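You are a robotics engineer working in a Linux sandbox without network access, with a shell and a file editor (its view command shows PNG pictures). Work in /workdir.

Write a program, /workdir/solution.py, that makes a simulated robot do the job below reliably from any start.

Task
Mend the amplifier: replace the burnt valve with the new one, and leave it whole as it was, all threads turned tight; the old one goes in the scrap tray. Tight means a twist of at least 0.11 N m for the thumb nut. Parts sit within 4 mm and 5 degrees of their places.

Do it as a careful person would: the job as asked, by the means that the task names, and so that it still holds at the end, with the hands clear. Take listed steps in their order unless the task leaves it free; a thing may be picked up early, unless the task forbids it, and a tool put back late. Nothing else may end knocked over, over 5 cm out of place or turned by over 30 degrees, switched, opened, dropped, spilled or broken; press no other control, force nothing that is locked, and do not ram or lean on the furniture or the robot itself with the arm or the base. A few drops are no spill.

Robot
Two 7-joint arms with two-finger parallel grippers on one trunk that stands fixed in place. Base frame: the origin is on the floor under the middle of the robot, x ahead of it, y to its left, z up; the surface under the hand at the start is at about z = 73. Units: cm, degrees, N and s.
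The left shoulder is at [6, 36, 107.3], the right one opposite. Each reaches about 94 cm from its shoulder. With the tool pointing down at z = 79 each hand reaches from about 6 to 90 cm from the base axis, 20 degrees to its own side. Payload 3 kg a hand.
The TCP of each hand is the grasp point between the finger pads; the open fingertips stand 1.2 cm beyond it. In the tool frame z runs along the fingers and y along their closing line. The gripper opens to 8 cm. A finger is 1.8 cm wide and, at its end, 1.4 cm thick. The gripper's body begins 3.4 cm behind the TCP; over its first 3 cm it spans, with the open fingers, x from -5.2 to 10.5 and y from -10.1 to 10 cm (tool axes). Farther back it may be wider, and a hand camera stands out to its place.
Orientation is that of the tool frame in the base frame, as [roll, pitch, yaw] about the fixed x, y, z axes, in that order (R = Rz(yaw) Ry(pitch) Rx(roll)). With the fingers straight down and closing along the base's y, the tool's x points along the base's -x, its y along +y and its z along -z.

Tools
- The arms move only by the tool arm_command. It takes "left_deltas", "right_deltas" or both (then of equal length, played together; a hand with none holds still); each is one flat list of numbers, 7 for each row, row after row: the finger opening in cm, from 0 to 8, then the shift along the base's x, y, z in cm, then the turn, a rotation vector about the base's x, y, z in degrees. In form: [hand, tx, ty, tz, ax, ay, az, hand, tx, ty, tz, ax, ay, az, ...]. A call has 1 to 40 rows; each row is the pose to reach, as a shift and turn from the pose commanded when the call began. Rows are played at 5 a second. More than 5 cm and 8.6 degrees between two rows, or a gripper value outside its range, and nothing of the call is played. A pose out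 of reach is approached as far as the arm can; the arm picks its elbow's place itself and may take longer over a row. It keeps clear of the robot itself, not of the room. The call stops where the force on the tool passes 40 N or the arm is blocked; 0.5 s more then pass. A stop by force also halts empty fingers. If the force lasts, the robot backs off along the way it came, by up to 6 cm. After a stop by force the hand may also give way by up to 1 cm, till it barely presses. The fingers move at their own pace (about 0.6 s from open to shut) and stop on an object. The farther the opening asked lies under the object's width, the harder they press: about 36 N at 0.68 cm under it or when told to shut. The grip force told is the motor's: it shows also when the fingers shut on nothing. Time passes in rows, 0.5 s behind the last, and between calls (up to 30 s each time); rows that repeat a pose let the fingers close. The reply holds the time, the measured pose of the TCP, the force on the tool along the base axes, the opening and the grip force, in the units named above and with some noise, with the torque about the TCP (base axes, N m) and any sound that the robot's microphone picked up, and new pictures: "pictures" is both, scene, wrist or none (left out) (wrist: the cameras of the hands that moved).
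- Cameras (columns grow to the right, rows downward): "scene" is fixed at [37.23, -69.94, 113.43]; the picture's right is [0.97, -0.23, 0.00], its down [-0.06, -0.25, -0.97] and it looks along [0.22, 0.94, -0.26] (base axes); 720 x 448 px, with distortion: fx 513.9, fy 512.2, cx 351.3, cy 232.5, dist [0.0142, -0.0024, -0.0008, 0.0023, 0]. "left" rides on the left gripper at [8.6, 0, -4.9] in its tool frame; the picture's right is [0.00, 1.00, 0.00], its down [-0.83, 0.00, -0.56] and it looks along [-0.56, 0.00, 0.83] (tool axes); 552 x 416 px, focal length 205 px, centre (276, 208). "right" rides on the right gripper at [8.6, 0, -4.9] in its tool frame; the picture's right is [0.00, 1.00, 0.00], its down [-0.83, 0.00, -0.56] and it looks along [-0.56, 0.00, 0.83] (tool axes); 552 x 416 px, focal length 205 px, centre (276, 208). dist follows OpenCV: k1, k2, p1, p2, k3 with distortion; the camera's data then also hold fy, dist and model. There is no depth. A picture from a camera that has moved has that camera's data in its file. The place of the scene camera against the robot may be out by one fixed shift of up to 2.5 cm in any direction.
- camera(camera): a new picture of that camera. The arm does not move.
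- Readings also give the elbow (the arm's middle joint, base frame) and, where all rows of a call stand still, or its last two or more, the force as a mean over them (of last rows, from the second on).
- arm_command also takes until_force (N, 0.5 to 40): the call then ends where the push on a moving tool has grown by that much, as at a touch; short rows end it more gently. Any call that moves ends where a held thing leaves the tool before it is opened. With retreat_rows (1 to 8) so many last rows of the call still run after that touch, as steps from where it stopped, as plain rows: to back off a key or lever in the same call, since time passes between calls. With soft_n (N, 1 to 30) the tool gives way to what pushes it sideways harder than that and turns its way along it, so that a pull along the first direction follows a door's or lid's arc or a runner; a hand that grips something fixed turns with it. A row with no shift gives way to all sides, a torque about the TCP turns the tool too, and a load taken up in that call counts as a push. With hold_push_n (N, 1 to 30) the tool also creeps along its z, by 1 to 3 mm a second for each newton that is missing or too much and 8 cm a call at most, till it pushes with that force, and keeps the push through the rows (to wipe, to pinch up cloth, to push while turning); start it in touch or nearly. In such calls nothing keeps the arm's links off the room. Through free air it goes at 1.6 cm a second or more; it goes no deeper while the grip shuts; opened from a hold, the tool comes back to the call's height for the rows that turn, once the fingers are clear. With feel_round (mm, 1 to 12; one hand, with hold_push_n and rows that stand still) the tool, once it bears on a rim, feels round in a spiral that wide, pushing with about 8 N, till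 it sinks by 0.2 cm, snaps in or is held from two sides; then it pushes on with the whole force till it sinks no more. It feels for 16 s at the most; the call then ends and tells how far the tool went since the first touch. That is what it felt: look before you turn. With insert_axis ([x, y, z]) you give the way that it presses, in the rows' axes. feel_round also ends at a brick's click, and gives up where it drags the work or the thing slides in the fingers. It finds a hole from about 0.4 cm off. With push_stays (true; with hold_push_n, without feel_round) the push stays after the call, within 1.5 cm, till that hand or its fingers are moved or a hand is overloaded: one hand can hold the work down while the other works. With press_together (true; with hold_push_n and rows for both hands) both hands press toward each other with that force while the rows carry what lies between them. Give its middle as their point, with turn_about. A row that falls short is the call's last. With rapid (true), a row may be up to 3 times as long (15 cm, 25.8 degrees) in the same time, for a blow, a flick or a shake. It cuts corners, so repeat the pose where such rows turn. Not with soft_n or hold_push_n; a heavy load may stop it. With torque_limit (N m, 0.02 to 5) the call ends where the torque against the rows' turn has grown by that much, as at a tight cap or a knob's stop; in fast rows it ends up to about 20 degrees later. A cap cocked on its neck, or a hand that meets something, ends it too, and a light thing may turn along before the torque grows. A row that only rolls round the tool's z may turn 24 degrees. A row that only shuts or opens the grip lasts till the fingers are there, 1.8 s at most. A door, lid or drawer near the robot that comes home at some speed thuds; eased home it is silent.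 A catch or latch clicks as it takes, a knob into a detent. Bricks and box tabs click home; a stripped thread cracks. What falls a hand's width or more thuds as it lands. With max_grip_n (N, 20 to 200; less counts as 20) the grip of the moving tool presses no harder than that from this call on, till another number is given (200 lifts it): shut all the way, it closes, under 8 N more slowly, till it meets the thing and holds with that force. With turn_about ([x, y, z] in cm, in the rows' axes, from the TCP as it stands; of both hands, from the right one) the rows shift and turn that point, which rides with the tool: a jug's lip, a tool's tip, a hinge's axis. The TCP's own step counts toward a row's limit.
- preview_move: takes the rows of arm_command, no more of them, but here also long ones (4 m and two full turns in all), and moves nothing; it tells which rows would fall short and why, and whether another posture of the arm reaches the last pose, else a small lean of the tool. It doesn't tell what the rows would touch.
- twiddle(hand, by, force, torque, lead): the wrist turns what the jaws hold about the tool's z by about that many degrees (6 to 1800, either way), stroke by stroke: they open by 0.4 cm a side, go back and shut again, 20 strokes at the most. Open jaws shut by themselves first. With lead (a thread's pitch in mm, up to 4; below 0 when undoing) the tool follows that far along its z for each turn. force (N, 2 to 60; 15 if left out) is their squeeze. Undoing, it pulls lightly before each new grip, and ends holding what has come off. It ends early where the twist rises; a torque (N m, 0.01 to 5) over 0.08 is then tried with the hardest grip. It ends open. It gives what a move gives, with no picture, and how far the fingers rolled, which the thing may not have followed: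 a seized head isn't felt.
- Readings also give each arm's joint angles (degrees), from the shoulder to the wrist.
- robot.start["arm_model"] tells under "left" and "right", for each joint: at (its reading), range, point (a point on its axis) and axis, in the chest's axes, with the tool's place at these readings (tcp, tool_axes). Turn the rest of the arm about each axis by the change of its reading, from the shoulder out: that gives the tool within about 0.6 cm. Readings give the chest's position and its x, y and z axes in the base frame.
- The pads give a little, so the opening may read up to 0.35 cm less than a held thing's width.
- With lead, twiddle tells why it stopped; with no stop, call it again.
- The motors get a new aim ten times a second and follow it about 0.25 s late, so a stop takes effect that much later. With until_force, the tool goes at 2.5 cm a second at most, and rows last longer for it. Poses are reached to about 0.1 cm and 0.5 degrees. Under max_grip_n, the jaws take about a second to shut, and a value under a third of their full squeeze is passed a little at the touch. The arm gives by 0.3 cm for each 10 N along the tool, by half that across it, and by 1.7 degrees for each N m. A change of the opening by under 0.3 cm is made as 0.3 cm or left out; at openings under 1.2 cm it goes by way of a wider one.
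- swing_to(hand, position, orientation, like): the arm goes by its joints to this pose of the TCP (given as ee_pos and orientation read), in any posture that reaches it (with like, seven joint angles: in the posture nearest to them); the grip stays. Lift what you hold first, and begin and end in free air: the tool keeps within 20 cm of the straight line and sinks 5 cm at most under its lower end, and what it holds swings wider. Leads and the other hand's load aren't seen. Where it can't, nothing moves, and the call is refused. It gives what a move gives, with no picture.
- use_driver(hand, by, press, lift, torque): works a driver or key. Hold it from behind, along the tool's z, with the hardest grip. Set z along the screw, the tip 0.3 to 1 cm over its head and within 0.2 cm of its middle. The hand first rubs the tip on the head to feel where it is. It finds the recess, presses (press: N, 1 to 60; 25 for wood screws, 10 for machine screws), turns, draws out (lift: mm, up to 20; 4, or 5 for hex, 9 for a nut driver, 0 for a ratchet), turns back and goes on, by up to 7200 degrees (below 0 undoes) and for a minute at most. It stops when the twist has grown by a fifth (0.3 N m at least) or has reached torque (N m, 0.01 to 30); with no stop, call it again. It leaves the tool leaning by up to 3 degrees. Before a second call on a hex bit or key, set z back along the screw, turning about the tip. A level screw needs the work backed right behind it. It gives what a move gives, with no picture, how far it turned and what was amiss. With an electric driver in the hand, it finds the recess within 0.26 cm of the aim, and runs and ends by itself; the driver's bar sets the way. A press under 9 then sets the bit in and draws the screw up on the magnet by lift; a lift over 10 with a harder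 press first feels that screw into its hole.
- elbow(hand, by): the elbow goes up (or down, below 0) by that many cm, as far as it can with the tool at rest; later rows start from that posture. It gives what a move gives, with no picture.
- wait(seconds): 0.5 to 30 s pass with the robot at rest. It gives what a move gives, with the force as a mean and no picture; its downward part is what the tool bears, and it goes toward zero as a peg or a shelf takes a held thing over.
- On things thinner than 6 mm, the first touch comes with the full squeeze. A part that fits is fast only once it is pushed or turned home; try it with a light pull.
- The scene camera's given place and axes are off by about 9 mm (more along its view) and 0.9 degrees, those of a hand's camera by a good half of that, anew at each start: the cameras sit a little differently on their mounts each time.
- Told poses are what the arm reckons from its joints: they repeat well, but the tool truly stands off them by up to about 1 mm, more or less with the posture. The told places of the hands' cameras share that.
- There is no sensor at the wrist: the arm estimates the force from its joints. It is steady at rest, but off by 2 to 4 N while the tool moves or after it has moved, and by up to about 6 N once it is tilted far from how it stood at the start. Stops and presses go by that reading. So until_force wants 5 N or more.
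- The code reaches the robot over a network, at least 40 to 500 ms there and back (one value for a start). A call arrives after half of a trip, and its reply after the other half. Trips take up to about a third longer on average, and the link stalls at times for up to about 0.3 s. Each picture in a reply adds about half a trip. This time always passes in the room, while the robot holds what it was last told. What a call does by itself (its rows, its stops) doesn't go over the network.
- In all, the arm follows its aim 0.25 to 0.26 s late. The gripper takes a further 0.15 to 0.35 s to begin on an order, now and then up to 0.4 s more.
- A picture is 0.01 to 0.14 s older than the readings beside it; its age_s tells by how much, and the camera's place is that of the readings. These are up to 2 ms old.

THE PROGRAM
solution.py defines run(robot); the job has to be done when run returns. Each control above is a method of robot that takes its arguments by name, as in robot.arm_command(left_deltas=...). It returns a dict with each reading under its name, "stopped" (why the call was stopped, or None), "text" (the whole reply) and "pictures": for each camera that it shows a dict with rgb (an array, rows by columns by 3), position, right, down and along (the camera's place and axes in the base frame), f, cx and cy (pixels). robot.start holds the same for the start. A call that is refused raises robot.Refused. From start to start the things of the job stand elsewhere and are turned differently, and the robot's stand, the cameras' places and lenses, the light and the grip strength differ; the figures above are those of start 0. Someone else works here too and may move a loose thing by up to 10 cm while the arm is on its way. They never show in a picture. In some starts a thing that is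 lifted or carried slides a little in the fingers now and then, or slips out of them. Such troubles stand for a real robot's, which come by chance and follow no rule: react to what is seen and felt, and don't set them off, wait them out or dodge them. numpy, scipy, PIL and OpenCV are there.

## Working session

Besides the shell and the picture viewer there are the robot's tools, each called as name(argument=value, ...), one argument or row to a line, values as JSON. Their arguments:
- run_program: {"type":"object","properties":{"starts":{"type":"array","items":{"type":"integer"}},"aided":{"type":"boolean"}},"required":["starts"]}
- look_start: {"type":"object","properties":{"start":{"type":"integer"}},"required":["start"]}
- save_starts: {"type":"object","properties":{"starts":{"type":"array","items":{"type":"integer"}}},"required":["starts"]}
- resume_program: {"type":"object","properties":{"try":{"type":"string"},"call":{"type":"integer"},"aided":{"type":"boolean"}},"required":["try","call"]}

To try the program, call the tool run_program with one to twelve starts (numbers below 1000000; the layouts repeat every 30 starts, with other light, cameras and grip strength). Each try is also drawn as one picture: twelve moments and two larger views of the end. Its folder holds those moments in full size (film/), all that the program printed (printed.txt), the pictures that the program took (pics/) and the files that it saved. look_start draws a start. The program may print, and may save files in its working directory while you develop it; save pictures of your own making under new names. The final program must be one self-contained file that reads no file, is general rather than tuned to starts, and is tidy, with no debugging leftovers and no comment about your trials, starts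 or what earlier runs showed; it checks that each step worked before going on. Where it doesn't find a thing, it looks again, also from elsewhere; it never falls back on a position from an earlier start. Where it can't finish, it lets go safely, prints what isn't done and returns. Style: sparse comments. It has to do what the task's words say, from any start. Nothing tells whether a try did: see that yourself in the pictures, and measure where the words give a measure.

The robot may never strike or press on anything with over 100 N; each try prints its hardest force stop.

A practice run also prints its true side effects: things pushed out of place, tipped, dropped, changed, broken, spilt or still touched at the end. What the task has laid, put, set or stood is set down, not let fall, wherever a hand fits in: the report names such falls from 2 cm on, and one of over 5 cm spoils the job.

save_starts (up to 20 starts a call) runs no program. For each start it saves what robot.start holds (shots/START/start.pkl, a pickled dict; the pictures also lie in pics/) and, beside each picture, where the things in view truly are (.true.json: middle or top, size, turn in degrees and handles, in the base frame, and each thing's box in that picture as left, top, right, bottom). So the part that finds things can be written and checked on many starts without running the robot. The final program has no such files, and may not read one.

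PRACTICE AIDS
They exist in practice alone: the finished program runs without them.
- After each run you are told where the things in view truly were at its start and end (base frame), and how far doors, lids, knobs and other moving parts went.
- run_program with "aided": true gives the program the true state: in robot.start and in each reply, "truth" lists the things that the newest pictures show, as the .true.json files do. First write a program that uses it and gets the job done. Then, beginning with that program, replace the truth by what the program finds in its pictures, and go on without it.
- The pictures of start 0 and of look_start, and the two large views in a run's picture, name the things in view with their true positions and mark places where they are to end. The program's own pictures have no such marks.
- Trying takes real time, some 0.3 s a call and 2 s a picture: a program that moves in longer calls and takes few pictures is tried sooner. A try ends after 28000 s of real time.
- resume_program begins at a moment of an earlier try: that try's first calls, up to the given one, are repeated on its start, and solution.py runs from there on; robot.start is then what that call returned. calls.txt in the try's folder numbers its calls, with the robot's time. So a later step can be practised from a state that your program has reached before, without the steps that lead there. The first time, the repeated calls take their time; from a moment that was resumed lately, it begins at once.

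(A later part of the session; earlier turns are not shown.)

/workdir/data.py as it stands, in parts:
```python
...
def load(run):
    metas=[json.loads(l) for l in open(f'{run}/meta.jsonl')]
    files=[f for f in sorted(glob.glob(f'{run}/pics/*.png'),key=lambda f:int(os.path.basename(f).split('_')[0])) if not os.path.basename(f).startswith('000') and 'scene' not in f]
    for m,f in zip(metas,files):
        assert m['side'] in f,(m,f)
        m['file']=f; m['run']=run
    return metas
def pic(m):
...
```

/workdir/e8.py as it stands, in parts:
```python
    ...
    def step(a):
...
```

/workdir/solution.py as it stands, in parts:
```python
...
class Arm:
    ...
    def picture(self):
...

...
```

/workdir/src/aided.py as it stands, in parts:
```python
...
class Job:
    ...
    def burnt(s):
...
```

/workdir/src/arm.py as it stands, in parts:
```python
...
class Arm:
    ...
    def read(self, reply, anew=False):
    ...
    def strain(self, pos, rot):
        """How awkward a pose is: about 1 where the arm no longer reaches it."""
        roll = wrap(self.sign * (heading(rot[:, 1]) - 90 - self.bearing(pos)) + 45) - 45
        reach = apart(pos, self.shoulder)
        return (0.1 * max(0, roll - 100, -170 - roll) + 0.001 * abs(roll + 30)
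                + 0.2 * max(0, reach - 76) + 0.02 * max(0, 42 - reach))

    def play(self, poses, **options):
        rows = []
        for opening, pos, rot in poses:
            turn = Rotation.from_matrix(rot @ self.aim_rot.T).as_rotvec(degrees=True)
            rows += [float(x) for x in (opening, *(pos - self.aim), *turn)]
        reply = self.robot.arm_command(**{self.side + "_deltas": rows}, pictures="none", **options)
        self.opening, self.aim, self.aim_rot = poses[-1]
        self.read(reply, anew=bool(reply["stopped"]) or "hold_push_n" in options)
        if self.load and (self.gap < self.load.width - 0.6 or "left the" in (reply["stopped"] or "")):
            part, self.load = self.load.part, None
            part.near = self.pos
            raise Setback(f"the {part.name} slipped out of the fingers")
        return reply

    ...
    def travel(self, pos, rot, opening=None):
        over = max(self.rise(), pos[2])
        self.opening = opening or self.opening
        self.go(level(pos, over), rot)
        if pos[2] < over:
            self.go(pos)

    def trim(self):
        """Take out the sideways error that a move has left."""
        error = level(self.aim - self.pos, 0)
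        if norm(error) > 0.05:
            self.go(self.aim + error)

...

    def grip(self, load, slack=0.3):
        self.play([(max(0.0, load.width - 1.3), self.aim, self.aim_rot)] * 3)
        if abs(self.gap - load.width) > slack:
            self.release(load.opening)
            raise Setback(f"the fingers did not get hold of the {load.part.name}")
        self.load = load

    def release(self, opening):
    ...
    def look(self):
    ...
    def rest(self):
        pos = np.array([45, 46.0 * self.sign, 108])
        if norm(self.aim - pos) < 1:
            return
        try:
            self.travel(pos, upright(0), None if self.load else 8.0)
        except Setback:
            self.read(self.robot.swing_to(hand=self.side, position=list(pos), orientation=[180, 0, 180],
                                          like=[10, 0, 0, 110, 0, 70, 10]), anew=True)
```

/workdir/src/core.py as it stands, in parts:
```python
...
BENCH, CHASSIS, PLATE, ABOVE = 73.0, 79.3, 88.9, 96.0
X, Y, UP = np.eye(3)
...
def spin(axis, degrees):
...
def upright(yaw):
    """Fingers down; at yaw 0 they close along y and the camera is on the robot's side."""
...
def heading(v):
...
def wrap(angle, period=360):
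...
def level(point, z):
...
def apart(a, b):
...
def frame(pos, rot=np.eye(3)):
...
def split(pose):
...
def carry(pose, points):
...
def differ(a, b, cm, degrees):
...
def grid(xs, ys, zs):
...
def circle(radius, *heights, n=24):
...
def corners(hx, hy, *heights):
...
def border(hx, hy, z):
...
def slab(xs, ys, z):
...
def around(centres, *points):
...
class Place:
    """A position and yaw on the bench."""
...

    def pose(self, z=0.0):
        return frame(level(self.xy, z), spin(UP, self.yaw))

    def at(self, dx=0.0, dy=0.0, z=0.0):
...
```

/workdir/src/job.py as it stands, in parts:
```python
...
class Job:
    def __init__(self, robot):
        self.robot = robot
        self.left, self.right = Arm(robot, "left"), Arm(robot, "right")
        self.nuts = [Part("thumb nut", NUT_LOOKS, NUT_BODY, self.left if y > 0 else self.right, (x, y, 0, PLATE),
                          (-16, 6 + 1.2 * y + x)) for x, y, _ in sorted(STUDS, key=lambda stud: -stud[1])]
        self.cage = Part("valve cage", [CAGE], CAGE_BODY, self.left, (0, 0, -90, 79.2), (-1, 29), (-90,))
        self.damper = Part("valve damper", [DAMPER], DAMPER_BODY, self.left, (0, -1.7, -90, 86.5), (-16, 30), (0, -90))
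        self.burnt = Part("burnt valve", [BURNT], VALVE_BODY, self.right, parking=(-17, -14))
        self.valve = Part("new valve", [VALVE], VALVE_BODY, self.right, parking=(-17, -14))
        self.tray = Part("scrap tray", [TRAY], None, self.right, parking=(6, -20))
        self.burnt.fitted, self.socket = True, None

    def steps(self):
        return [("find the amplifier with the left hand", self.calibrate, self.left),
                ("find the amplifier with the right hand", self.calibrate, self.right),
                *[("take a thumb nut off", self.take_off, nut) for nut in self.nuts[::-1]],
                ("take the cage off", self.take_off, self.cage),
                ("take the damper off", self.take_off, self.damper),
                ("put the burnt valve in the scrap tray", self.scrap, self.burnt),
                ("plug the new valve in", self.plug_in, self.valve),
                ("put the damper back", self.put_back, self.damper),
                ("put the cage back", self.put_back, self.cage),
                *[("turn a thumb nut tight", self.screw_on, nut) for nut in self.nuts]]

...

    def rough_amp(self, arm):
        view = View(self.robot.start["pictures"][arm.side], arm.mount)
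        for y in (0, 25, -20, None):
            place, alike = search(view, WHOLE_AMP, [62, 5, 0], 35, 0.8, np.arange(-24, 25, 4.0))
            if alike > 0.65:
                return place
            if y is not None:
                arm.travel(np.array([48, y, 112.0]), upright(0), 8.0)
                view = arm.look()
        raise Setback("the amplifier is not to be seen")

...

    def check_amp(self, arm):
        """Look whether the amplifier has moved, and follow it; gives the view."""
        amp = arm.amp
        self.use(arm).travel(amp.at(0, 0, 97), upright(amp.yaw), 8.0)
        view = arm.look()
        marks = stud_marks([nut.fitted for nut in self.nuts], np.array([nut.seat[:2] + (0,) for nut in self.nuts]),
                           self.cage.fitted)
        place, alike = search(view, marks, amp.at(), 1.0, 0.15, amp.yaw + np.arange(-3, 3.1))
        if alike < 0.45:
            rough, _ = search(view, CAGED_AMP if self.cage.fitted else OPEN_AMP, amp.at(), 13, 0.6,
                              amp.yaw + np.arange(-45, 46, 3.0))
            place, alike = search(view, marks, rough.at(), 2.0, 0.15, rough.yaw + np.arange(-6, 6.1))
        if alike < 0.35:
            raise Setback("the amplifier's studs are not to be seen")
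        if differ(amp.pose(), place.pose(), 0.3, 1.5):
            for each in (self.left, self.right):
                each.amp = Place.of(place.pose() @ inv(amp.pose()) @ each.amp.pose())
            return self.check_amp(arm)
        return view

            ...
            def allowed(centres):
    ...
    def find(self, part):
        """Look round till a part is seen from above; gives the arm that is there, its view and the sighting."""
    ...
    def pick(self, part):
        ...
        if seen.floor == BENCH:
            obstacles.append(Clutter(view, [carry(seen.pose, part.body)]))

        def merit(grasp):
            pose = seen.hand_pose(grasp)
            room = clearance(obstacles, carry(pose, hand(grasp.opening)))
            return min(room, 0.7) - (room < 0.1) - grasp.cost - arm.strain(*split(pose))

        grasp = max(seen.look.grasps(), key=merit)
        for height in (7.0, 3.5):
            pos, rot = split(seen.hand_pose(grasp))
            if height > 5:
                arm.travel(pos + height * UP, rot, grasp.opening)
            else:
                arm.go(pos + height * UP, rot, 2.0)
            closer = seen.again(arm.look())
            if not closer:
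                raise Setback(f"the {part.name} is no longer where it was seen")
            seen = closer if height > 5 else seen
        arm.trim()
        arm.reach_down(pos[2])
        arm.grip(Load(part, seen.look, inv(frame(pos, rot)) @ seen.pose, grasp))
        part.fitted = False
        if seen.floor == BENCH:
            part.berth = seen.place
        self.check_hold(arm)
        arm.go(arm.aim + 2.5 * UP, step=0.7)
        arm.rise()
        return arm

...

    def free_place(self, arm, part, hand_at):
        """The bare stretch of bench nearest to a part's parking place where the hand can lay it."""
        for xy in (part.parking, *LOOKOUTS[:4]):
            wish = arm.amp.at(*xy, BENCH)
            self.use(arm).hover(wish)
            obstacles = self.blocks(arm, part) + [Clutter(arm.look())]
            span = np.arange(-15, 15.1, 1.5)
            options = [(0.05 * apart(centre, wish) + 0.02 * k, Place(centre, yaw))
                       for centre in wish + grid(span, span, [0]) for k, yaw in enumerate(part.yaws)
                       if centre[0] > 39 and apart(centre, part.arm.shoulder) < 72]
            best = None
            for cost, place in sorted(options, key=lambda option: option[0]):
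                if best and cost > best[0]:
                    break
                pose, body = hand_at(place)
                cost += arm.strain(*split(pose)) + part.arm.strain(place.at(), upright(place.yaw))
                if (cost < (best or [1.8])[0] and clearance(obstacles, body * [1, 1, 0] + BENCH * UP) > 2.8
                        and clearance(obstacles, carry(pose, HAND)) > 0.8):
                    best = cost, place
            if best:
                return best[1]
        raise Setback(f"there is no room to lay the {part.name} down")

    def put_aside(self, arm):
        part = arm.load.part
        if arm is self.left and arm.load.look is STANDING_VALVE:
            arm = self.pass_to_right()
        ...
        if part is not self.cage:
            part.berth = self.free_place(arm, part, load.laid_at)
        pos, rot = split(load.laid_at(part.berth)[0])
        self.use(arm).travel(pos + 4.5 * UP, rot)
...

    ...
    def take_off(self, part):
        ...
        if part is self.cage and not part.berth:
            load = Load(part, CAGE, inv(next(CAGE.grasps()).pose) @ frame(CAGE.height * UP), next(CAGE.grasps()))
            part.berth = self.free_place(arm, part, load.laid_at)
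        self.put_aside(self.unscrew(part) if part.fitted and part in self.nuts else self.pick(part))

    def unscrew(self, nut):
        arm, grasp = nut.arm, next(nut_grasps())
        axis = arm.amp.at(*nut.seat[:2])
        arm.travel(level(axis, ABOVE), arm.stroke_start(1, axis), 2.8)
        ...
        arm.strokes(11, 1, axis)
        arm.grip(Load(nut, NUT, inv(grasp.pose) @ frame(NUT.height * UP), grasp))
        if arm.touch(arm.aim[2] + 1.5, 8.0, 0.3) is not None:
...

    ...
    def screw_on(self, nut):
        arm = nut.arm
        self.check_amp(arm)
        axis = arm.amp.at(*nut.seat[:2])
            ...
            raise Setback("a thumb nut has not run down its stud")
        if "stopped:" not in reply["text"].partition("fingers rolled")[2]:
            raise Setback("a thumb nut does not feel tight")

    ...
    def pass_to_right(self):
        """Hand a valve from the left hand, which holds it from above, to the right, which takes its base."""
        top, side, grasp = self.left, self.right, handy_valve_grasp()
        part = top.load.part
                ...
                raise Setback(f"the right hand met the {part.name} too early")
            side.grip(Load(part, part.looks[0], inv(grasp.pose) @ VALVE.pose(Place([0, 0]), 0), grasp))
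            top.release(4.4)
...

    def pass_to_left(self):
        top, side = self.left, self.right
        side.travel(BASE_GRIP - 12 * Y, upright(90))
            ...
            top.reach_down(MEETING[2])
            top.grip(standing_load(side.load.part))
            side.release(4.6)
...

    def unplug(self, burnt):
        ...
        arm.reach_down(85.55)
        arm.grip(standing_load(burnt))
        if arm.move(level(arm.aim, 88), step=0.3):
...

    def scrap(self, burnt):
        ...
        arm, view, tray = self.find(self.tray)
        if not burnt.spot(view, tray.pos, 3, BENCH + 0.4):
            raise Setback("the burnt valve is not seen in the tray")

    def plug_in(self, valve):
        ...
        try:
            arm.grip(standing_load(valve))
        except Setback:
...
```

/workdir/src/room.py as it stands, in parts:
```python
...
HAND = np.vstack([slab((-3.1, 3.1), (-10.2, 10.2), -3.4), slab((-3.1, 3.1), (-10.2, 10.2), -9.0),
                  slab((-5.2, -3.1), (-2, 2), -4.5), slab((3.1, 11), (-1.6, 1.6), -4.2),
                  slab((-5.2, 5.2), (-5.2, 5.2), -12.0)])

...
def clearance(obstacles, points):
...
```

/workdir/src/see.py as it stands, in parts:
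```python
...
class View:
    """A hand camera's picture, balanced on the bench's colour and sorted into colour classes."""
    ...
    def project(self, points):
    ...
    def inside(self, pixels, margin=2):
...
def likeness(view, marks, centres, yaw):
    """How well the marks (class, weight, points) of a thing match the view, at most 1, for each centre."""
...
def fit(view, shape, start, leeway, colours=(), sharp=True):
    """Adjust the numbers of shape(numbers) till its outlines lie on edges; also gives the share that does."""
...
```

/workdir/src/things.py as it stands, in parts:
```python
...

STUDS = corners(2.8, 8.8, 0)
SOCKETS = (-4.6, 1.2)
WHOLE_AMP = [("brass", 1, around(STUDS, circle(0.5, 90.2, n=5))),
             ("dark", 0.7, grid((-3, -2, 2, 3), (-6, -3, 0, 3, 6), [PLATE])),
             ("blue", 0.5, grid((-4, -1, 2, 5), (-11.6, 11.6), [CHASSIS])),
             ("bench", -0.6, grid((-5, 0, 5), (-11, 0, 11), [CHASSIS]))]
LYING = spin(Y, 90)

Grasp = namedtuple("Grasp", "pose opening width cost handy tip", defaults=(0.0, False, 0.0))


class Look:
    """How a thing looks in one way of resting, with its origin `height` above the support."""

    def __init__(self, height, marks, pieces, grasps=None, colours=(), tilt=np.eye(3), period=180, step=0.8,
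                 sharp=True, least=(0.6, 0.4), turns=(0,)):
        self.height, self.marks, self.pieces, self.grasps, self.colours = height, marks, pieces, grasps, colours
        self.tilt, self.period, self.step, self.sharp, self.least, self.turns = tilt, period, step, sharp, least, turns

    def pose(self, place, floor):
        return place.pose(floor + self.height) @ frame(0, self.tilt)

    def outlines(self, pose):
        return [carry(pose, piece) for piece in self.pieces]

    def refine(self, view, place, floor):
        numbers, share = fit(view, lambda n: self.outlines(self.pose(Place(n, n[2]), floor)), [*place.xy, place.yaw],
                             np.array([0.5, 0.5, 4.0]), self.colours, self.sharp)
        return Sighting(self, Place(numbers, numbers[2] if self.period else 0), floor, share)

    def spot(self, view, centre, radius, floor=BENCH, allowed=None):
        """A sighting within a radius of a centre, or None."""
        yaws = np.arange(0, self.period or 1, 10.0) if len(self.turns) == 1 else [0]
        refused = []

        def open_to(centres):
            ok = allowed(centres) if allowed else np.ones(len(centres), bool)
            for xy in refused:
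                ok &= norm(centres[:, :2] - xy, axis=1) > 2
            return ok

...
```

```bash
cd /workdir && python3 - <<'EOF'
import re
def sub(path, a, b, count=1):
    s=open(path).read()
    assert a in s, (path, a)
    open(path,'w').write(s.replace(a,b,count))
sub('src/core.py','''    def pose(self, z=0.0):''','''    @classmethod
    def of(cls, pose):
        return cls(pose[:2, 3], heading(pose[:, 0]))

    def pose(self, z=0.0):''')
sub('src/room.py','''slab((-5.2, 5.2), (-5.2, 5.2), -12.0)])''','''*(slab((-5.5, 5.5), (-5.5, 5.5), z)[::3] for z in (-12, -18, -24))])''')
sub('src/arm.py','''        reach = apart(pos, self.shoulder)
''','''        reach = apart(pos - 20 * rot[:, 2], self.shoulder)
''')
sub('src/arm.py','''        self.opening = opening or self.opening
''','''        if opening and not self.load:
            self.opening = opening
''')
sub('src/arm.py','''    def trim(self):''','''    def hover(self, place):
        """Bring the camera over a place, as far as the arm reaches."""
        out = level(place + 5 * X, 0) - level(self.shoulder, 0)
        self.travel(level(self.shoulder, 97) + out * np.clip(norm(out), 40, 75) / norm(out), upright(0), 8.0)

    def trim(self):''')
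sub('src/arm.py','self.load.width - 0.6','self.load.grasp.width - 0.6')
sub('src/arm.py','''    def grip(self, load, slack=0.3):
        self.play([(max(0.0, load.width - 1.3), self.aim, self.aim_rot)] * 3)
        if abs(self.gap - load.width) > slack:
            self.release(load.opening)''','''    def grip(self, load):
        self.play([(max(0.0, load.grasp.width - 1.3), self.aim, self.aim_rot)] * 3)
        if abs(self.gap - load.grasp.width) > 0.3:
            self.release(load.grasp.opening)''')
sub('src/arm.py','None if self.load else 8.0','8.0')
s=open('src/things.py').read()
head=s[:s.index('STUDS =')]
open('src/things.py','w').write(head+'''STUDS = corners(2.8, 8.8, 0)
SOCKETS = (-4.6, 1.2)
CHASSIS_MARKS = [("blue", 0.5, grid((-4, -1, 2, 5), (-11.6, 11.6), [CHASSIS])),
                 ("bench", -0.6, grid((-5, 0, 5), (-11, 0, 11), [CHASSIS]))]
CAGED_AMP = CHASSIS_MARKS + [("dark", 0.7, grid((-3, -2, 2, 3), (-6, -3, 0, 3, 6), [PLATE]))]
WHOLE_AMP = CAGED_AMP + [("brass", 1, around(STUDS, circle(0.5, 90.2, n=5)))]
OPEN_AMP = CHASSIS_MARKS + [("blue", 0.5, grid((-4.8, -3.8), np.linspace(-11, 11, 8), [CHASSIS])),
                            ("blue", -0.5, grid((-4, -1, 2, 5), (-13.6, 13.6), [CHASSIS])),
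                            ("blue", -0.3, grid([-6.8], np.linspace(-11, 11, 8), [CHASSIS]))]
VALVE_CAP = np.vstack([circle(radius, 0) for radius in (0.3, 0.6, 0.9)])
LYING = spin(Y, 90)

Grasp = namedtuple("Grasp", "pose opening width cost handy tip", defaults=(0.0, False, 0.0))


def stud_marks(nuts, caged):
    """The marks of the four studs, each with its nut or bare."""
    inner, outer = [], []
    for nut in nuts:
        stud = level(nut.seat, 0)
        if nut.fitted:
            inner.append(stud + circle(0.8, 89.5, 90.2, n=12))
            outer.append(stud + circle(1.25, 89.5, 90.2, n=12))
        else:
            inner.append(stud + circle(0.18, 88.9, 89.35, 89.8, n=8))
            outer.append(stud + np.vstack([circle(0.42, 89.4, 89.9, n=8), circle(0.15, 90.15, n=8)]))
        if not caged:
            inner.append(stud + circle(0.3, 83, 85, 87, 88.4, n=8))
            outer.append(stud + circle(0.65, 83, 85, 87, 88.4, n=8))
    return [("olive", 1, np.vstack(inner)), ("olive", -0.5, np.vstack(outer))]


def nut_pixel(view, top):
    """Where the view shows the middle of a nut's top that is expected near this point, or None."""
    if not view.inside(view.project(top), 15):
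        return None
    place, alike = search(view, NUT_TOP, top - 0.425 * UP, 2.4, 0.2, [0])
    found, share = fit(view, lambda n: [level(n, top[2]) + circle(n[2], 0)], [*place.xy, 1.0], np.array([0.5, 0.5, 0.1]))
    return view.project(level(found, top[2])) if alike > 0.5 and share > 0.75 else None


class Look(namedtuple("Look", "height marks pieces grasps colours tilt period step sharp least turns slack",
                      defaults=(None, (), np.eye(3), 180, 0.8, True, (0.6, 0.4), (0,), None))):
    """How a thing looks in one way of resting, with its origin `height` above the support."""

    def pose(self, place, floor):
        return place.pose(floor + self.height) @ frame(0, self.tilt)

    def outlines(self, pose):
        return [carry(pose, piece) for piece in self.pieces]

    def refine(self, view, place, floor):
        numbers, share = fit(view, lambda n: self.outlines(self.pose(Place(n, n[2]), floor)), [*place.xy, place.yaw],
                             np.array([0.5, 0.5, 4.0]), self.colours, self.sharp)
        return Sighting(self, Place(numbers, numbers[2] if self.period else 0), floor, share)

    def spot(self, view, centre, radius, floor=BENCH, allowed=None, yaws=None):
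        """A sighting within a radius of a centre, or None."""
        if yaws is None:
            yaws = np.arange(0, self.period or 1, 10.0) if len(self.turns) == 1 else [0]
        refused = []

        def open_to(centres):
            ok = allowed(centres) if allowed else np.ones(len(centres), bool)
            for xy in refused:
                ok &= norm(centres[:, :2] - xy, axis=1) > 2
            return ok

        for _ in range(3):
            place, alike = search(view, self.marks, level(centre, floor + self.height), radius, self.step, yaws, open_to)
            if alike < self.least[0]:
                break
            seen = max((self.refine(view, Place(place.xy, place.yaw + turn), floor) for turn in self.turns),
                       key=lambda seen: seen.share)
            if seen.share > self.least[1] and apart(seen.place.xy, place.xy) < 2:
                return seen
            refused.append(place.xy)
        return None

    def held(self, view, pose):
        """The pose of the thing near the one expected between the fingers, or None."""
        def shifted(n):
            return start @ frame(n[:3], Rotation.from_rotvec(n[3:], degrees=True).as_matrix())

        best, most = None, 0.45
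        for dx, dz, tilt in sorted(product((0, -0.3, 0.3, -0.6, 0.6), (0, -0.3, -0.6, 0.3), (0, -12, 12)), key=norm):
            start = frame(dz * UP) @ pose @ frame(dx * X, spin(Y, tilt))
            numbers, share = fit(view, lambda n: self.outlines(shifted(n)), np.zeros(6),
                                 np.array([0.5, 0.1, 0.5, 1, 5, 1]), self.colours if self.step > 0.5 else ())
            if share > most:
                best, most = shifted(numbers), share
            if most > 0.72:
                break
        return best


class Sighting(namedtuple("Sighting", "look place floor share")):
    @property
    def pose(self):
        return self.look.pose(self.place, self.floor)

    @property
    def pos(self):
        return self.pose[:3, 3]

    def again(self, view):
        """The same thing as another view shows it, or None if it has gone from here."""
        yaws = self.place.yaw + np.array([-5, 0, 5] if self.look.period else [0])
        seen = self.look.spot(view, self.pos, 0.8, self.floor, yaws=yaws)
        return seen if seen and not differ(seen.pose, self.pose, 1.0, 15) else None

    def hand_pose(self, grasp):
        return self.place.pose(self.floor) @ grasp.pose


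def nut_grasps():
    return [Grasp(frame(1.42 * UP, upright(yaw)), 3.0, 1.88, handy=True) for yaw in range(0, 360, 15)]


def fallen_nut_grasps(height, turn, yaws=(0,)):
    """Leaning grasps from which the wrist turns the nut's top upward, and plain ones to take it out of a corner."""
    grasps = []
    for yaw, (flip, share) in product(yaws, ((0, 0.66), (180, 0.34))):
        for tip in (turn, 0):
            lean = spin(Y, share * tip)
            inward = lean @ [-0.7, 0, 0.7] if tip else UP
            corner = lean @ [0.9 * bool(tip), 0, -1.2]
            pos = height * UP - inward * (height - 0.12) / inward[2] - corner
            pose = frame(0, spin(UP, yaw)) @ frame(pos, lean @ upright(flip))
            grasps.append(Grasp(pose, 3.0, 1.88, 0.6 * (not tip), tip=tip if flip else -tip))
    return grasps


def bar_grasps(z, opening, width):
    return [Grasp(frame([dx, 0, z], upright(flip)), opening, width, 0.3 * bool(dx or flip), not (dx or flip))
            for dx, flip in product((0, -2, 2), (0, 180))]


def valve_grasps():
    grasps = []
    for along, flip, skew, roll in product((-2.1, -1, 0, 1, 2, 3), (0, 180), (0, -10, 10, -20, 20, -30, 30, -40, 40),
                                           (0, -12, 12)):
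        handy = not grasps
        rot = spin(UP, skew) @ spin(X, roll) @ upright(flip)
        opening = (3.3 + 1.8 * abs(np.sin(np.radians(skew)))) / np.cos(np.radians(skew)) + 1.0
        cost = 0.3 * (not handy) + 0.004 * abs(skew) + 0.015 * abs(roll) + 0.02 * abs(along)
        grasps.append(Grasp(frame([along, 0, 1.55] - rot[:, 2] * (0.7 if roll else 0), rot), opening, 3.05, cost, handy))
    return grasps


NUT_PIECES = [np.vstack([circle(0.98, -0.425, 0.425), circle(0.6, -0.875)]), circle(0.24, 0.425), circle(0.98, 0.425)]
NUT_TOP = [("brass", 1, circle(0.62, 0.425, n=8)), ("brass", -0.6, circle(1.25, 0.425, n=12)),
           ("brass", -0.15, circle(0, 0.425, n=1))]
NUT = Look(0.875, NUT_TOP, NUT_PIECES, nut_grasps(), period=0, step=0.3, least=(0.45, 0.45), slack=(0.2, 6))
NUT_LOOKS = [NUT]

CAGE = Look(9.7, [("dark", 1, grid(np.linspace(-9.5, 9.5, 8), (-3.5, -1.8, 1.8, 3.5), [0])),
                  ("dark", -0.5, border(10.6, 4.6, 0)), ("light", 0.2, grid((-3, -1.5, 0, 1.5, 3), [0], [2.9]))],
            [corners(10, 4, 0)], bar_grasps(12.2, 4.0, 0.92), ("dark",), least=(0.55, 0.35), slack=(0.15, 1.5))
DAMPER = Look(1.5, [("red", 1, grid(np.linspace(-4.6, 4.6, 6), (-1.6, 0, 1.6), [0])),
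                    ("red", -0.7, border(5.6, 2.6, 0))],
              [corners(5, 2, 0, -1.5)], bar_grasps(1.4, 5.5, 3.94), ("red",), least=(0.7, 0.5), slack=(0.15, 2))
TRAY = Look(3.2, [("orange", 1, grid(np.linspace(-5.6, 5.6, 6), (-3.6, -1.2, 1.2, 3.6), [0])),
                  ("orange", -0.7, border(6.9, 4.9, 0))],
            [np.vstack([corners(6.25, 3.6, 0, -3.1), corners(5.6, 4.25, 0, -3.1)])], colours=("other",), least=(0.4, 0.3))

BESIDE_VALVE = np.vstack([grid((-2.5, -1, 0.5, 2, 3.5), (-2.3, 2.3), [0]), grid((-5.6, 5.6), (-1, 0, 1), [0])])
VALVE = Look(1.55, [("brown", 1, grid((-2.8, -2.1, -1.4), (-1, 0, 1), [0])),
                    ("grey", 1, grid((0.3, 1.2, 2.1, 3), (-0.7, 0, 0.7), [0])), ("bench", 0.7, BESIDE_VALVE)],
             [circle(1.53, -3.2, -1.0), np.vstack([circle(1.17, -1.0, 3.4), circle(0.6, 4.2)])], valve_grasps(),
             ("brown", "other"), LYING, 360, sharp=False, least=(0.7, 0.36))
BURNT = Look(1.55, [("dark", 1, grid((-2.8, -1.6, -0.4, 0.8, 2), (-1, 0, 1), [0])),
                    ("light", 0.7, grid((3.5, 3.9), (-0.6, 0, 0.6), [0])), ("dark", -0.7, BESIDE_VALVE)],
             [np.vstack([circle(1.53, -3.2, -1.0), circle(1.42, 2.8)]), np.vstack([circle(1.42, 3.2), circle(1.0, 4.3)])],
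             VALVE.grasps, ("dark", "light"), LYING, 360, sharp=False, least=(0.65, 0.3))
STANDING_VALVE = Look(4.4, [], [], [Grasp(frame(6.65 * UP, upright(0)), 4.4, 2.9)])

NUT_BODY = NUT_PIECES[0]
CAGE_BODY = np.vstack([border(10, 4, -9.7), corners(10, 4, 0, -9.7), grid((-6, -2, 2, 6), [0], [-9.7])])
DAMPER_BODY = np.vstack([border(5, 2, -1.5), corners(5, 2, 0, -1.5)])
VALVE_BODY = np.vstack([circle(1.55, -3.2, -1.0, n=12), circle(1.45, 1.2, 3.5, n=12), circle(0.9, -4.4, 4.4, n=6)])


class Part:
    """A movable thing: the arm that fits it, its seat on the amplifier (x, y, yaw, floor), and where it is."""

    def __init__(self, name, looks, body, arm, seat=None, parking=None, yaws=(0, 45, -45, 90, -90, 135, -135, 180)):
        self.name, self.looks, self.body, self.arm = name, looks, body, arm
        self.seat, self.parking, self.yaws = seat, parking, yaws
        self.fitted, self.near, self.berth, self.yaw = seat is not None, None, None, seat[2] if seat else 0.0

    def spot(self, view, centre, radius, floor=BENCH, allowed=None):
        found = [seen for look in self.looks if (seen := look.spot(view, centre, radius, floor, allowed))]
        if not found:
            return None
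        seen = max(found, key=lambda seen: seen.share)
        if seen.look.period == 180:
            seen.place.yaw = self.yaw + wrap(seen.place.yaw - self.yaw, 180)
        return seen


class Load:
    """A part in the fingers: its pose in the tool's frame, and the attitude to lay it down in."""

    def __init__(self, part, look, grasp=None):
        self.part, self.look, self.grasp, self.last_seen = part, look, grasp or look.grasps[0], None
        self.pose = inv(self.grasp.pose) @ look.pose(Place([0, 0]), 0)
        self.attitude = self.grasp.pose[:3, :3] @ spin(Y, self.grasp.tip) @ self.pose[:3, :3]

    def lowest(self, rot):
        return (carry(self.pose, self.part.body) @ rot.T)[:, 2].min()

    def hand_for(self, pose):
        return split(pose @ inv(self.pose))

    def laid_at(self, place):
        """The part's pose when it is laid on the bench at this place."""
        return place.pose(BENCH - (self.part.body @ self.attitude[2]).min()) @ frame(0, self.attitude)
''')
J='src/job.py'
sub(J,'''        marks = stud_marks([nut.fitted for nut in self.nuts], np.array([nut.seat[:2] + (0,) for nut in self.nuts]),
                           self.cage.fitted)''','''        marks = stud_marks(self.nuts, self.cage.fitted)''')
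sub(J,'seen.look.grasps()','seen.look.grasps')
sub(J,'Load(part, seen.look, inv(frame(pos, rot)) @ seen.pose, grasp)','Load(part, seen.look, grasp)')
sub(J,'''    def free_place(self, arm, part, hand_at):
        """The bare stretch of bench nearest to a part's parking place where the hand can lay it."""
''','''    def free_place(self, arm, load):
        """The bare stretch of bench nearest to a part's parking place where the hand can lay it."""
        part = load.part
''')
sub(J,'''                pose, body = hand_at(place)
                cost += arm.strain(*split(pose)) + part.arm.strain(place.at(), upright(place.yaw))
                if (cost < (best or [1.8])[0] and clearance(obstacles, body * [1, 1, 0] + BENCH * UP) > 2.8
                        and clearance(obstacles, carry(pose, HAND)) > 0.8):''','''                pose = load.laid_at(place)
                pos, rot = load.hand_for(pose)
                cost += arm.strain(pos, rot) + part.arm.strain(place.at(), upright(place.yaw))
                footprint = carry(pose, part.body) * [1, 1, 0] + BENCH * UP
                if (cost < (best or [1.8])[0] and clearance(obstacles, footprint) > 2.8
                        and clearance(obstacles, carry(frame(pos, rot), HAND)) > 0.6):''')
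sub(J,'self.free_place(arm, part, load.laid_at)\n        pos, rot = split(load.laid_at(part.berth)[0])','self.free_place(arm, load)\n        pos, rot = load.hand_for(load.laid_at(part.berth))')
sub(J,'''            load = Load(part, CAGE, inv(next(CAGE.grasps()).pose) @ frame(CAGE.height * UP), next(CAGE.grasps()))
            part.berth = self.free_place(arm, part, load.laid_at)''','''            part.berth = self.free_place(arm, Load(part, CAGE))''')
sub(J,'''        arm, grasp = nut.arm, next(nut_grasps())
''','''        arm = nut.arm
''')
sub(J,'Load(nut, NUT, inv(grasp.pose) @ frame(NUT.height * UP), grasp)','Load(nut, NUT)')
sub(J,'top, side, grasp = self.left, self.right, handy_valve_grasp()','top, side = self.left, self.right')
sub(J,'Load(part, part.looks[0], inv(grasp.pose) @ VALVE.pose(Place([0, 0]), 0), grasp)','Load(part, part.looks[0])')
sub(J,'standing_load(side.load.part)','Load(side.load.part, STANDING_VALVE)')
sub(J,'standing_load(burnt)','Load(burnt, STANDING_VALVE)')
sub(J,'standing_load(valve)','Load(valve, STANDING_VALVE)')
EOF
cat > src/dev.py <<'EOF'


# ---- development logging ----
import json, time, traceback, builtins, pickle, sys
LOG = open('log.txt', 'w'); META = open('meta.jsonl', 'w')
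class D: t = 0.0; n = 0; truth = []; calls = 0; job = None
def log(*a): builtins.print(f'{D.t:6.0f} c{D.calls}', *a, file=LOG, flush=True)
def print(*a): log('PRINT', *a); builtins.print(f'{D.t:.0f}', *a)
def r1(x, k=2): return np.round(np.array(x, float), k).tolist()
def tru(name, p):
    name = {'new valve': 'valve'}.get(name, name)
    T = [t for t in D.truth if t['name'] == name and 'centre' in t]
    return min(T, key=lambda t: norm(np.array(t['centre']) - p)) if T else None
class Spy:
    def __init__(s, robot): s.r = robot; s.start = robot.start; s.Refused = robot.Refused
    def __getattr__(s, name):
        def call(**k):
            D.calls += 1
            try: r = getattr(s.r, name)(**k)
            except s.Refused as e: log('REFUSED', name, str(e)[:200]); raise
            D.t = r.get('time_s', D.t)
            side = k.get('hand') or ('left' if 'left_deltas' in k else 'right')
            heard = [l for l in r['text'].split('\n') if l.startswith('heard')]
            if heard: log('  ', heard)
            if r.get('stopped'): log('   stop', side, r.get(side + '_ee_pos'), r['stopped'][r['stopped'].find(':') + 2:][:70])
            if name == 'twiddle': log('   twiddle', r['text'][r['text'].find('fingers rolled'):].replace('\n', '; ')[:150], r[side + '_ee_pos'])
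            if name in ('swing_to',): log('   ', name, k)
            if name == 'camera':
                D.n += 1; D.truth = r.get('truth', [])
                A = getattr(D.job, k['camera'], None)
                if A:
                    f = sys._getframe(1); tag = []
                    while f and len(tag) < 3:
                        if f.f_code.co_name not in ('look', 'w', 'call'): tag.append(f.f_code.co_name)
                        f = f.f_back
                    builtins.print(json.dumps(dict(n=D.n, call=D.calls, tag='<'.join(tag), side=A.side, pos=A.pos.tolist(), rot=A.rot.tolist(), gap=A.gap, mount=A.mount.tolist(),
                        amp=A.amp and [*A.amp.xy, A.amp.yaw], load=A.load and A.load.part.name, lpose=A.load and A.load.pose.tolist(), fitted=[p.fitted for p in D.job.nuts + [D.job.cage]], truth=D.truth)), file=META, flush=True)
            return r
        return call
def wrap_fn(cls, name, after=None, before=None):
    old = getattr(cls, name)
    def w(self, *a, **k):
        if before: before(self, *a, **k)
        out = old(self, *a, **k)
        if after: after(self, out, *a, **k)
        return out
    setattr(cls, name, w)
def lname(look): return next((k for k, v in globals().items() if v is look), '?')
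def said(name, seen):
    if not seen: return 'none'
    t = tru(name, seen.pos)
    s = f'{lname(seen.look)} {r1(seen.pos)} yaw {seen.place.yaw:.1f} share {seen.share:.2f}'
    return s + (f" | err {r1(seen.pos[:2] - t['centre'][:2])} z {t['centre'][2]} yaw {t['yaw']} tilt {t['tilt']}" if t else '')
NAMES = dict(CAGE='valve cage', DAMPER='valve damper', TRAY='scrap tray', VALVE='valve', BURNT='burnt valve')
wrap_fn(Job, 'attempt', before=lambda j, step, *w: log('STEP', step.__name__, *[getattr(x, 'name', getattr(x, 'side', '')) for x in w]))
wrap_fn(Job, 'calibrate', after=lambda j, o, A: log('  mount', r1(A.mount), 'amp', r1([*A.amp.xy, A.amp.yaw]), (tru('valve cage', 0) or {}).get('centre')))
wrap_fn(Job, 'find', after=lambda j, o, p: log(f'  #{D.n} find', o[0].side, said(p.name, o[2])))
wrap_fn(Job, 'free_place', after=lambda j, o, A, l: log(f'  #{D.n} berth', r1(o.xy, 1), o.yaw))
wrap_fn(Sighting, 'again', after=lambda s, o, v: log(f'  #{D.n} again', said(NAMES.get(lname(s.look), 'thumb nut'), o)))
def after_hold(j, o, A):
    l = A.load
    if not l or not l.look.slack: return
    t = tru(l.part.name, A.pos); s = l.last_seen
    ang = lambda P: round(float(np.degrees(np.arctan2(P[0, 2], -P[2, 2]))), 1)
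    log(f'  #{D.n} hold', 'SLID' if o else '', 'pose', r1(l.pose[:3, 3]), ang(l.pose), 'now', D.held is not None and (r1((inv(A.pose) @ D.held)[:3, 3]), ang(inv(A.pose) @ D.held)),
        *(['| true', r1(A.rot.T @ (t['centre'] - A.pos)), 'tilt', t['tilt']] if t else []))
wrap_fn(Look, 'held', after=lambda s, o, v, p: setattr(D, 'held', o))
wrap_fn(Job, 'check_hold', after=after_hold)
wrap_fn(Arm, 'grip', after=lambda A, o, l: log('  grip', A.side, l.part.name, A.gap, r1(A.pos), 'handy' if l.grasp.handy else (r1(l.grasp.pose[:3, 3], 1), l.grasp.tip)))
_search = search
def search(view, marks, *a, **k):
    out = _search(view, marks, *a, **k)
    f = sys._getframe(1).f_code.co_name
    if f in ('check_amp', 'rough_amp'): log(f'  #{D.n}', f, r1(out[0].xy - a[0][:2]), round(out[0].yaw, 1), 'alike', round(out[1], 2))
    return out
_run = run
def run(robot):
    init = Job.__init__
    def new(self, r): D.job = self; init(self, r)
    Job.__init__ = new
    try: (globals().get('experiment') or _run)(Spy(robot))
    except Exception: log(traceback.format_exc()); builtins.print(traceback.format_exc()[-600:])
    log('END', 'cpu', round(time.process_time()))
EOF
cat > b.sh <<'EOF'
#!/bin/sh
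# ./b.sh -> final ; ./b.sh dev [extra.py] -> with logging
cd /workdir; cat src/core.py src/room.py src/see.py src/things.py src/arm.py src/job.py > solution.py
if [ "$1" = dev ]; then cat src/dev.py $2 >> solution.py; fi
python3 -m py_compile solution.py && wc -l solution.py
EOF
chmod +x b.sh
cat > ev.py <<'EOF'
import runpy,sys,time
from data import *
from mont import mont
G={}
exec(''.join(open(f'src/{f}.py').read() for f in ('core','room','see','things','arm','job')),G)
globals().update({k:v for k,v in G.items() if not k.startswith('__')})
def tr(m,name): return [t for t in m['truth'] if t['name']==name]
def view_of(m): return View(pic(m),np.array(m['mount']) if 'mount' in m else np.load(f"{m['run']}/mount_{m['side']}.npy"))
def draw(view,parts,centre,w=60,size=280,col=(0,0,255)):
    u=view.project(np.array(centre,float)); s=size/w
    im=cv2.warpAffine(view.picture['rgb'][...,::-1],np.array([[s,0,size/2-s*u[0]],[0,s,size/2-s*u[1]]]),(size,size),flags=cv2.INTER_CUBIC)
    for p in parts:
        h=cv2.convexHull(np.float32((view.project(p)-u)*s+size/2)); cv2.polylines(im,[np.int32(h*16)],True,col,1,cv2.LINE_AA,4)
    return im
EOF
./b.sh dev; python3 -c "import pyflakes" 2>&1; cat > t13.py <<'EOF'
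from ev import *
for r in ('015_start0','015_start25'):
  M=load('runs/'+r); C=np.array(tr(M[0],'valve cage')[0]['centre'])
  for m in M:
    v=None
    for K,name,tags in ((NUT,'thumb nut',('nut_on','nut_done','nut_parked')),(CAGE,'valve cage',('cage_on','cage_parked','cage_done')),(DAMPER,'valve damper',('damper_on','damper_parked','damper_done')),(TRAY,'scrap tray',('tray','tray_done','tray_over','find')),(VALVE,'valve',('find','hover')),(BURNT,'burnt valve',('tray_done','find'))):
        if m['tag'] not in tags or not tr(m,name) or (K is NUT and 14<m['n']<79): continue
        T=[t for t in tr(m,name) if K is not VALVE or t['tilt']>10]
        t=min(T,key=lambda t:apart(t['centre'],m['pos'])); c=np.array(t['centre']); v=view_of(m)
        floor=BENCH+0.4*(K is BURNT) if c[2]<80 else {'thumb nut':88.9,'valve cage':79.2,'valve damper':86.5}[name]
        t0=time.time(); s=K.spot(v,c+[.5,-.4,0],2.5,floor)
        print(r[9:],m['n'],m['tag'],name,s and ((s.pos-c)[:2].round(2),round(s.place.yaw,1),t['yaw'],round(likeness(v,K.marks,s.pos[None],s.place.yaw)[0],2),round(s.share,2)),round(time.time()-t0,1))
EOF
python3 t13.py
```

```text
1311 solution.py
Traceback (most recent call last):
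  File "<string>", line 1, in <module>
    import pyflakes
ModuleNotFoundError: No module named 'pyflakes'
0 7 nut_on thumb nut (array([ 0.01, -0.1 ]), 0.0, -90.0, np.float32(0.95), 0.8) 0.0
0 10 nut_parked thumb nut (array([-0.03, -0.09]), 0.0, 105.0, np.float32(0.96), 0.98) 0.0
0 11 nut_on thumb nut (array([-0.02, -0.07]), 0.0, -90.0, np.float32(0.95), 0.88) 0.0
0 14 nut_parked thumb nut (array([ 0.04, -0.07]), 0.0, 119.0, np.float32(0.94), 0.96) 0.0
0 29 cage_on valve cage (array([ 0.01, -0.09]), 89.9, -90.0, np.float32(0.9), 0.92) 0.0
0 33 cage_parked valve cage (array([ 0.06, -0.13]), 90.2, -90.0, np.float32(0.95), 0.97) 0.0
0 34 damper_on valve damper (array([-0.03, -0.1 ]), 90.0, -90.0, np.float32(1.0), 0.99) 0.0
0 35 damper_on valve damper (array([-0.03, -0.1 ]), 90.0, -90.0, np.float32(1.0), 0.99) 0.0
0 38 damper_parked valve damper (array([ 0.04, -0.12]), -0.5, 0.0, np.float32(1.0), 1.0) 0.0
0 48 tray scrap tray (array([ 0.11, -0.08]), 89.7, -90.0, np.float32(0.99), 0.85) 0.0
0 49 tray_over scrap tray (array([-0.  ,  0.05]), 90.2, -90.0, np.float32(0.75), 0.74) 0.0
0 50 tray_done scrap tray (array([-0.05,  0.01]), 90.2, -90.0, np.float32(0.7), 0.9) 0.0
0 50 tray_done burnt valve (array([0.53, 0.22]), 96.0, 0.0, np.float32(0.36), 0.37) 0.0
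0 51 find scrap tray (array([ 0.48, -0.15]), 90.8, -90.0, np.float32(0.48), 0.63) 0.0
0 51 find valve (array([-0.02, -0.05]), 124.8, 46.0, np.float32(0.89), 0.61) 0.0
0 51 find burnt valve (array([ 0.81, -0.28]), 92.2, 0.0, np.float32(0.72), 0.63) 0.0
0 52 find scrap tray (array([-0.11,  0.84]), 89.8, -90.0, np.float32(0.38), 0.32) 0.0
0 52 find valve (array([-0.16,  0.06]), 125.8, 46.0, np.float32(0.97), 0.55) 0.0
0 52 find burnt valve (array([0.48, 0.08]), 89.2, 0.0, np.float32(0.72), 0.45) 0.0
0 53 hover valve (array([-0.24,  0.01]), 123.8, 46.0, np.float32(0.99), 0.59) 0.0
0 56 find scrap tray (array([-0.27, -0.27]), 90.6, -90.0, np.float32(0.64), 0.67) 0.1
0 56 find valve (array([ 0.15, -0.05]), 48.2, -30.0, np.float32(0.93), 0.65) 0.0
0 56 find burnt valve (array([-0.14, -0.03]), 86.6, 0.0, np.float32(0.61), 0.32) 0.0
0 57 find scrap tray (array([-0.03,  0.09]), 89.2, -90.0, np.float32(0.64), 0.66) 0.0
0 57 find valve (array([0.03, 0.16]), 45.5, -30.0, np.float32(0.94), 0.53) 0.0
0 57 find burnt valve None 0.0
0 58 hover valve (array([0.11, 0.08]), 48.3, -30.0, np.float32(0.96), 0.51) 0.0
0 72 damper_done valve damper (array([-0.02, -0.1 ]), 90.1, -90.0, np.float32(1.0), 0.96) 0.0
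0 77 cage_done valve cage (array([-0.03, -0.12]), 89.8, -90.0, np.float32(0.89), 0.95) 0.0
0 82 nut_done thumb nut (array([-0.04, -0.08]), 0.0, -108.0, np.float32(0.91), 0.86) 0.0
0 87 nut_done thumb nut (array([ 0.02, -0.06]), 0.0, -113.0, np.float32(0.96), 0.95) 0.0
0 92 nut_done thumb nut (array([ 0.05, -0.09]), 0.0, -121.0, np.float32(0.95), 0.87) 0.0
0 97 nut_done thumb nut (array([ 0.04, -0.13]), 0.0, -108.0, np.float32(0.95), 0.81) 0.0
25 7 nut_on thumb nut (array([ 0.1 , -0.06]), 0.0, -90.0, np.float32(0.98), 0.91) 0.0
25 10 nut_parked thumb nut (array([0.13, 0.02]), 0.0, 119.0, np.float32(0.98), 0.96) 0.0
25 11 nut_on thumb nut (array([ 0.08, -0.04]), 0.0, -90.0, np.float32(0.97), 0.83) 0.0
25 14 nut_parked thumb nut (array([ 0.06, -0.05]), 0.0, 118.0, np.float32(0.95), 0.96) 0.0
25 29 cage_on valve cage (array([0.07, 0.  ]), 89.9, -90.0, np.float32(0.89), 0.95) 0.0
25 33 cage_parked valve cage (array([ 0.08, -0.02]), 90.1, -90.0, np.float32(0.99), 0.91) 0.0
25 34 damper_on valve damper (array([ 0.07, -0.03]), 89.9, -90.0, np.float32(1.0), 0.94) 0.0
25 35 damper_on valve damper (array([ 0.06, -0.03]), 89.9, -90.0, np.float32(1.0), 0.93) 0.0
25 38 damper_parked valve damper (array([0.15, 0.03]), 0.2, 0.0, np.float32(1.0), 1.0) 0.0
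25 48 tray scrap tray (array([ 0.15, -0.03]), 90.1, -90.0, np.float32(0.99), 0.82) 0.0
25 49 tray_over scrap tray (array([ 0.08, -0.03]), 90.2, -90.0, np.float32(0.7), 0.59) 0.0
25 50 tray_done scrap tray (array([0.08, 0.03]), 90.2, -90.0, np.float32(0.7), 0.93) 0.0
25 50 tray_done burnt valve None 0.0
25 51 find scrap tray (array([ 0.25, -0.1 ]), 90.1, -90.0, np.float32(0.75), 0.87) 0.0
25 51 find valve (array([ 0.17, -0.06]), 128.7, -153.0, np.float32(0.93), 0.52) 0.0
25 51 find burnt valve (array([ 0.64, -0.13]), 95.5, 0.0, np.float32(0.57), 0.59) 0.0
25 52 find scrap tray (array([0.05, 0.  ]), 89.9, -90.0, np.float32(0.7), 0.88) 0.0
25 52 find valve (array([-0.05,  0.24]), 128.3, -153.0, np.float32(0.9), 0.59) 0.0
25 52 find burnt valve (array([0.29, 0.22]), 92.1, 0.0, np.float32(0.76), 0.6) 0.0
25 53 hover valve (array([0.07, 0.1 ]), 128.0, -153.0, np.float32(0.89), 0.54) 0.0
25 56 find scrap tray (array([ 0.23, -0.11]), 89.9, -90.0, np.float32(0.74), 0.79) 0.0
25 56 find valve (array([ 0.15, -0.04]), 103.0, -179.0, np.float32(0.95), 0.6) 0.0
25 56 find burnt valve (array([-0.29, -0.13]), 81.6, 0.0, np.float32(0.65), 0.48) 0.0
25 57 find scrap tray (array([ 0.07, -0.  ]), 89.8, -90.0, np.float32(0.68), 0.95) 0.0
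25 57 find valve (array([0.03, 0.39]), 101.7, -179.0, np.float32(0.91), 0.54) 0.0
25 57 find burnt valve (array([0.31, 0.2 ]), 92.2, 0.0, np.float32(0.78), 0.62) 0.0
25 58 hover valve (array([0.05, 0.11]), 102.4, -179.0, np.float32(0.8), 0.47) 0.0
25 61 find scrap tray (array([ 0.28, -0.07]), 89.9, -90.0, np.float32(0.74), 0.85) 0.0
25 61 find valve (array([0.15, 0.03]), 102.4, -179.0, np.float32(0.95), 0.6) 0.0
25 61 find burnt valve (array([ 0.46, -0.08]), 94.0, 0.0, np.float32(0.61), 0.48) 0.0
25 62 find scrap tray (array([ 0.06, -0.05]), 90.1, -90.0, np.float32(0.68), 0.95) 0.0
25 62 find valve (array([0.  , 0.39]), 101.4, -179.0, np.float32(0.9), 0.52) 0.0
25 62 find burnt valve (array([0.3 , 0.15]), 92.5, 0.0, np.float32(0.77), 0.57) 0.0
25 63 hover valve (array([0.06, 0.19]), 102.4, -179.0, np.float32(0.81), 0.51) 0.0
25 66 find scrap tray (array([0.18, 0.04]), 92.2, -88.0, np.float32(0.68), 0.85) 0.0
25 66 find valve (array([0.18, 0.04]), 104.5, -179.0, np.float32(0.89), 0.53) 0.0
25 66 find burnt valve (array([-0.48, -0.02]), 79.5, 1.0, np.float32(0.58), 0.38) 0.0
25 67 find scrap tray (array([0.06, 0.05]), 92.1, -88.0, np.float32(0.73), 0.96) 0.0
25 67 find valve (array([0.1 , 0.38]), 102.9, -179.0, np.float32(0.88), 0.5) 0.0
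25 67 find burnt valve (array([0.32, 0.19]), 93.6, 1.0, np.float32(0.78), 0.56) 0.0
25 68 hover valve (array([0.13, 0.06]), 103.4, -179.0, np.float32(0.73), 0.42) 0.0
25 71 find scrap tray (array([ 0.21, -0.03]), 92.1, -88.0, np.float32(0.68), 0.82) 0.0
25 71 find valve (array([ 0.22, -0.03]), 104.7, -179.0, np.float32(0.9), 0.52) 0.0
25 71 find burnt valve (array([-0.44, -0.09]), 79.5, 1.0, np.float32(0.59), 0.47) 0.0
25 72 find scrap tray (array([0.05, 0.01]), 92.1, -88.0, np.float32(0.74), 0.98) 0.0
25 72 find valve (array([0.09, 0.4 ]), 103.1, -179.0, np.float32(0.88), 0.48) 0.0
25 72 find burnt valve (array([0.33, 0.18]), 93.6, 1.0, np.float32(0.77), 0.62) 0.0
25 73 hover valve (array([0.13, 0.13]), 104.0, -179.0, np.float32(0.75), 0.47) 0.0
25 88 damper_done valve damper None 0.0
25 93 cage_done valve cage (array([ 0.04, -0.08]), 90.4, -90.0, np.float32(0.89), 0.65) 0.0
25 98 nut_done thumb nut (array([0.08, 0.01]), 0.0, 20.0, np.float32(0.94), 0.91) 0.0
25 103 nut_done thumb nut (array([0.06, 0.01]), 0.0, 34.0, np.float32(0.95), 0.94) 0.0
```

```bash
cd /workdir && python3 - <<'EOF'
def sub(path, a, b, count=1):
    s=open(path).read()
    assert a in s, (path, a)
    open(path,'w').write(s.replace(a,b,count))
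sub('src/things.py','''TRAY = Look(3.2, [("orange", 1, grid(np.linspace(-5.6, 5.6, 6), (-3.6, -1.2, 1.2, 3.6), [0])),
                  ("orange", -0.7, border(6.9, 4.9, 0))],''','''TRAY = Look(3.2, [("orange", 1, np.vstack([border(5.8, 3.8, 0), border(5.2, 3.2, 0)])),
                  ("orange", -0.5, border(6.9, 4.9, 0))],''')
sub('src/job.py','''        if not burnt.spot(view, tray.pos, 3, BENCH + 0.4):''','''        if search(view, BURNT.marks[:1], level(tray.pos, 75), 2, 0.5, tray.place.yaw + np.arange(0, 360, 10))[1] < 0.6:''')
EOF
cat > sub.py <<'EOF'
def sub(path, a, b, count=1):
    s=open('/workdir/src/'+path).read()
    assert a in s, (path, a)
    open('/workdir/src/'+path,'w').write(s.replace(a,b,count))
EOF
python3 t13.py | grep tray | grep scrap | cut -c1-110 | head -12; ./b.sh dev
```

```text
0 48 tray scrap tray (array([ 0.12, -0.07]), 89.7, -90.0, np.float32(1.0), 0.83) 0.0
0 49 tray_over scrap tray (array([-0.  ,  0.05]), 90.1, -90.0, np.float32(0.72), 0.73) 0.0
0 50 tray_done scrap tray (array([-0.05,  0.01]), 90.1, -90.0, np.float32(0.85), 0.91) 0.0
0 51 find scrap tray (array([ 0.49, -0.15]), 90.7, -90.0, np.float32(0.64), 0.61) 0.0
0 52 find scrap tray (array([-0.12, -0.01]), 89.8, -90.0, np.float32(0.65), 0.51) 0.0
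0 56 find scrap tray (array([-0.27, -0.28]), 90.6, -90.0, np.float32(0.87), 0.69) 0.1
0 57 find scrap tray (array([-0.04,  0.08]), 89.3, -90.0, np.float32(0.84), 0.62) 0.0
25 48 tray scrap tray (array([ 0.15, -0.03]), 90.1, -90.0, np.float32(0.99), 0.81) 0.0
25 49 tray_over scrap tray (array([ 0.08, -0.03]), 90.2, -90.0, np.float32(0.68), 0.58) 0.0
25 50 tray_done scrap tray (array([0.08, 0.03]), 90.1, -90.0, np.float32(0.82), 0.93) 0.0
25 51 find scrap tray (array([ 0.25, -0.11]), 90.1, -90.0, np.float32(0.97), 0.87) 0.0
25 52 find scrap tray (array([0.06, 0.  ]), 89.9, -90.0, np.float32(0.88), 0.87) 0.0
1311 solution.py
```

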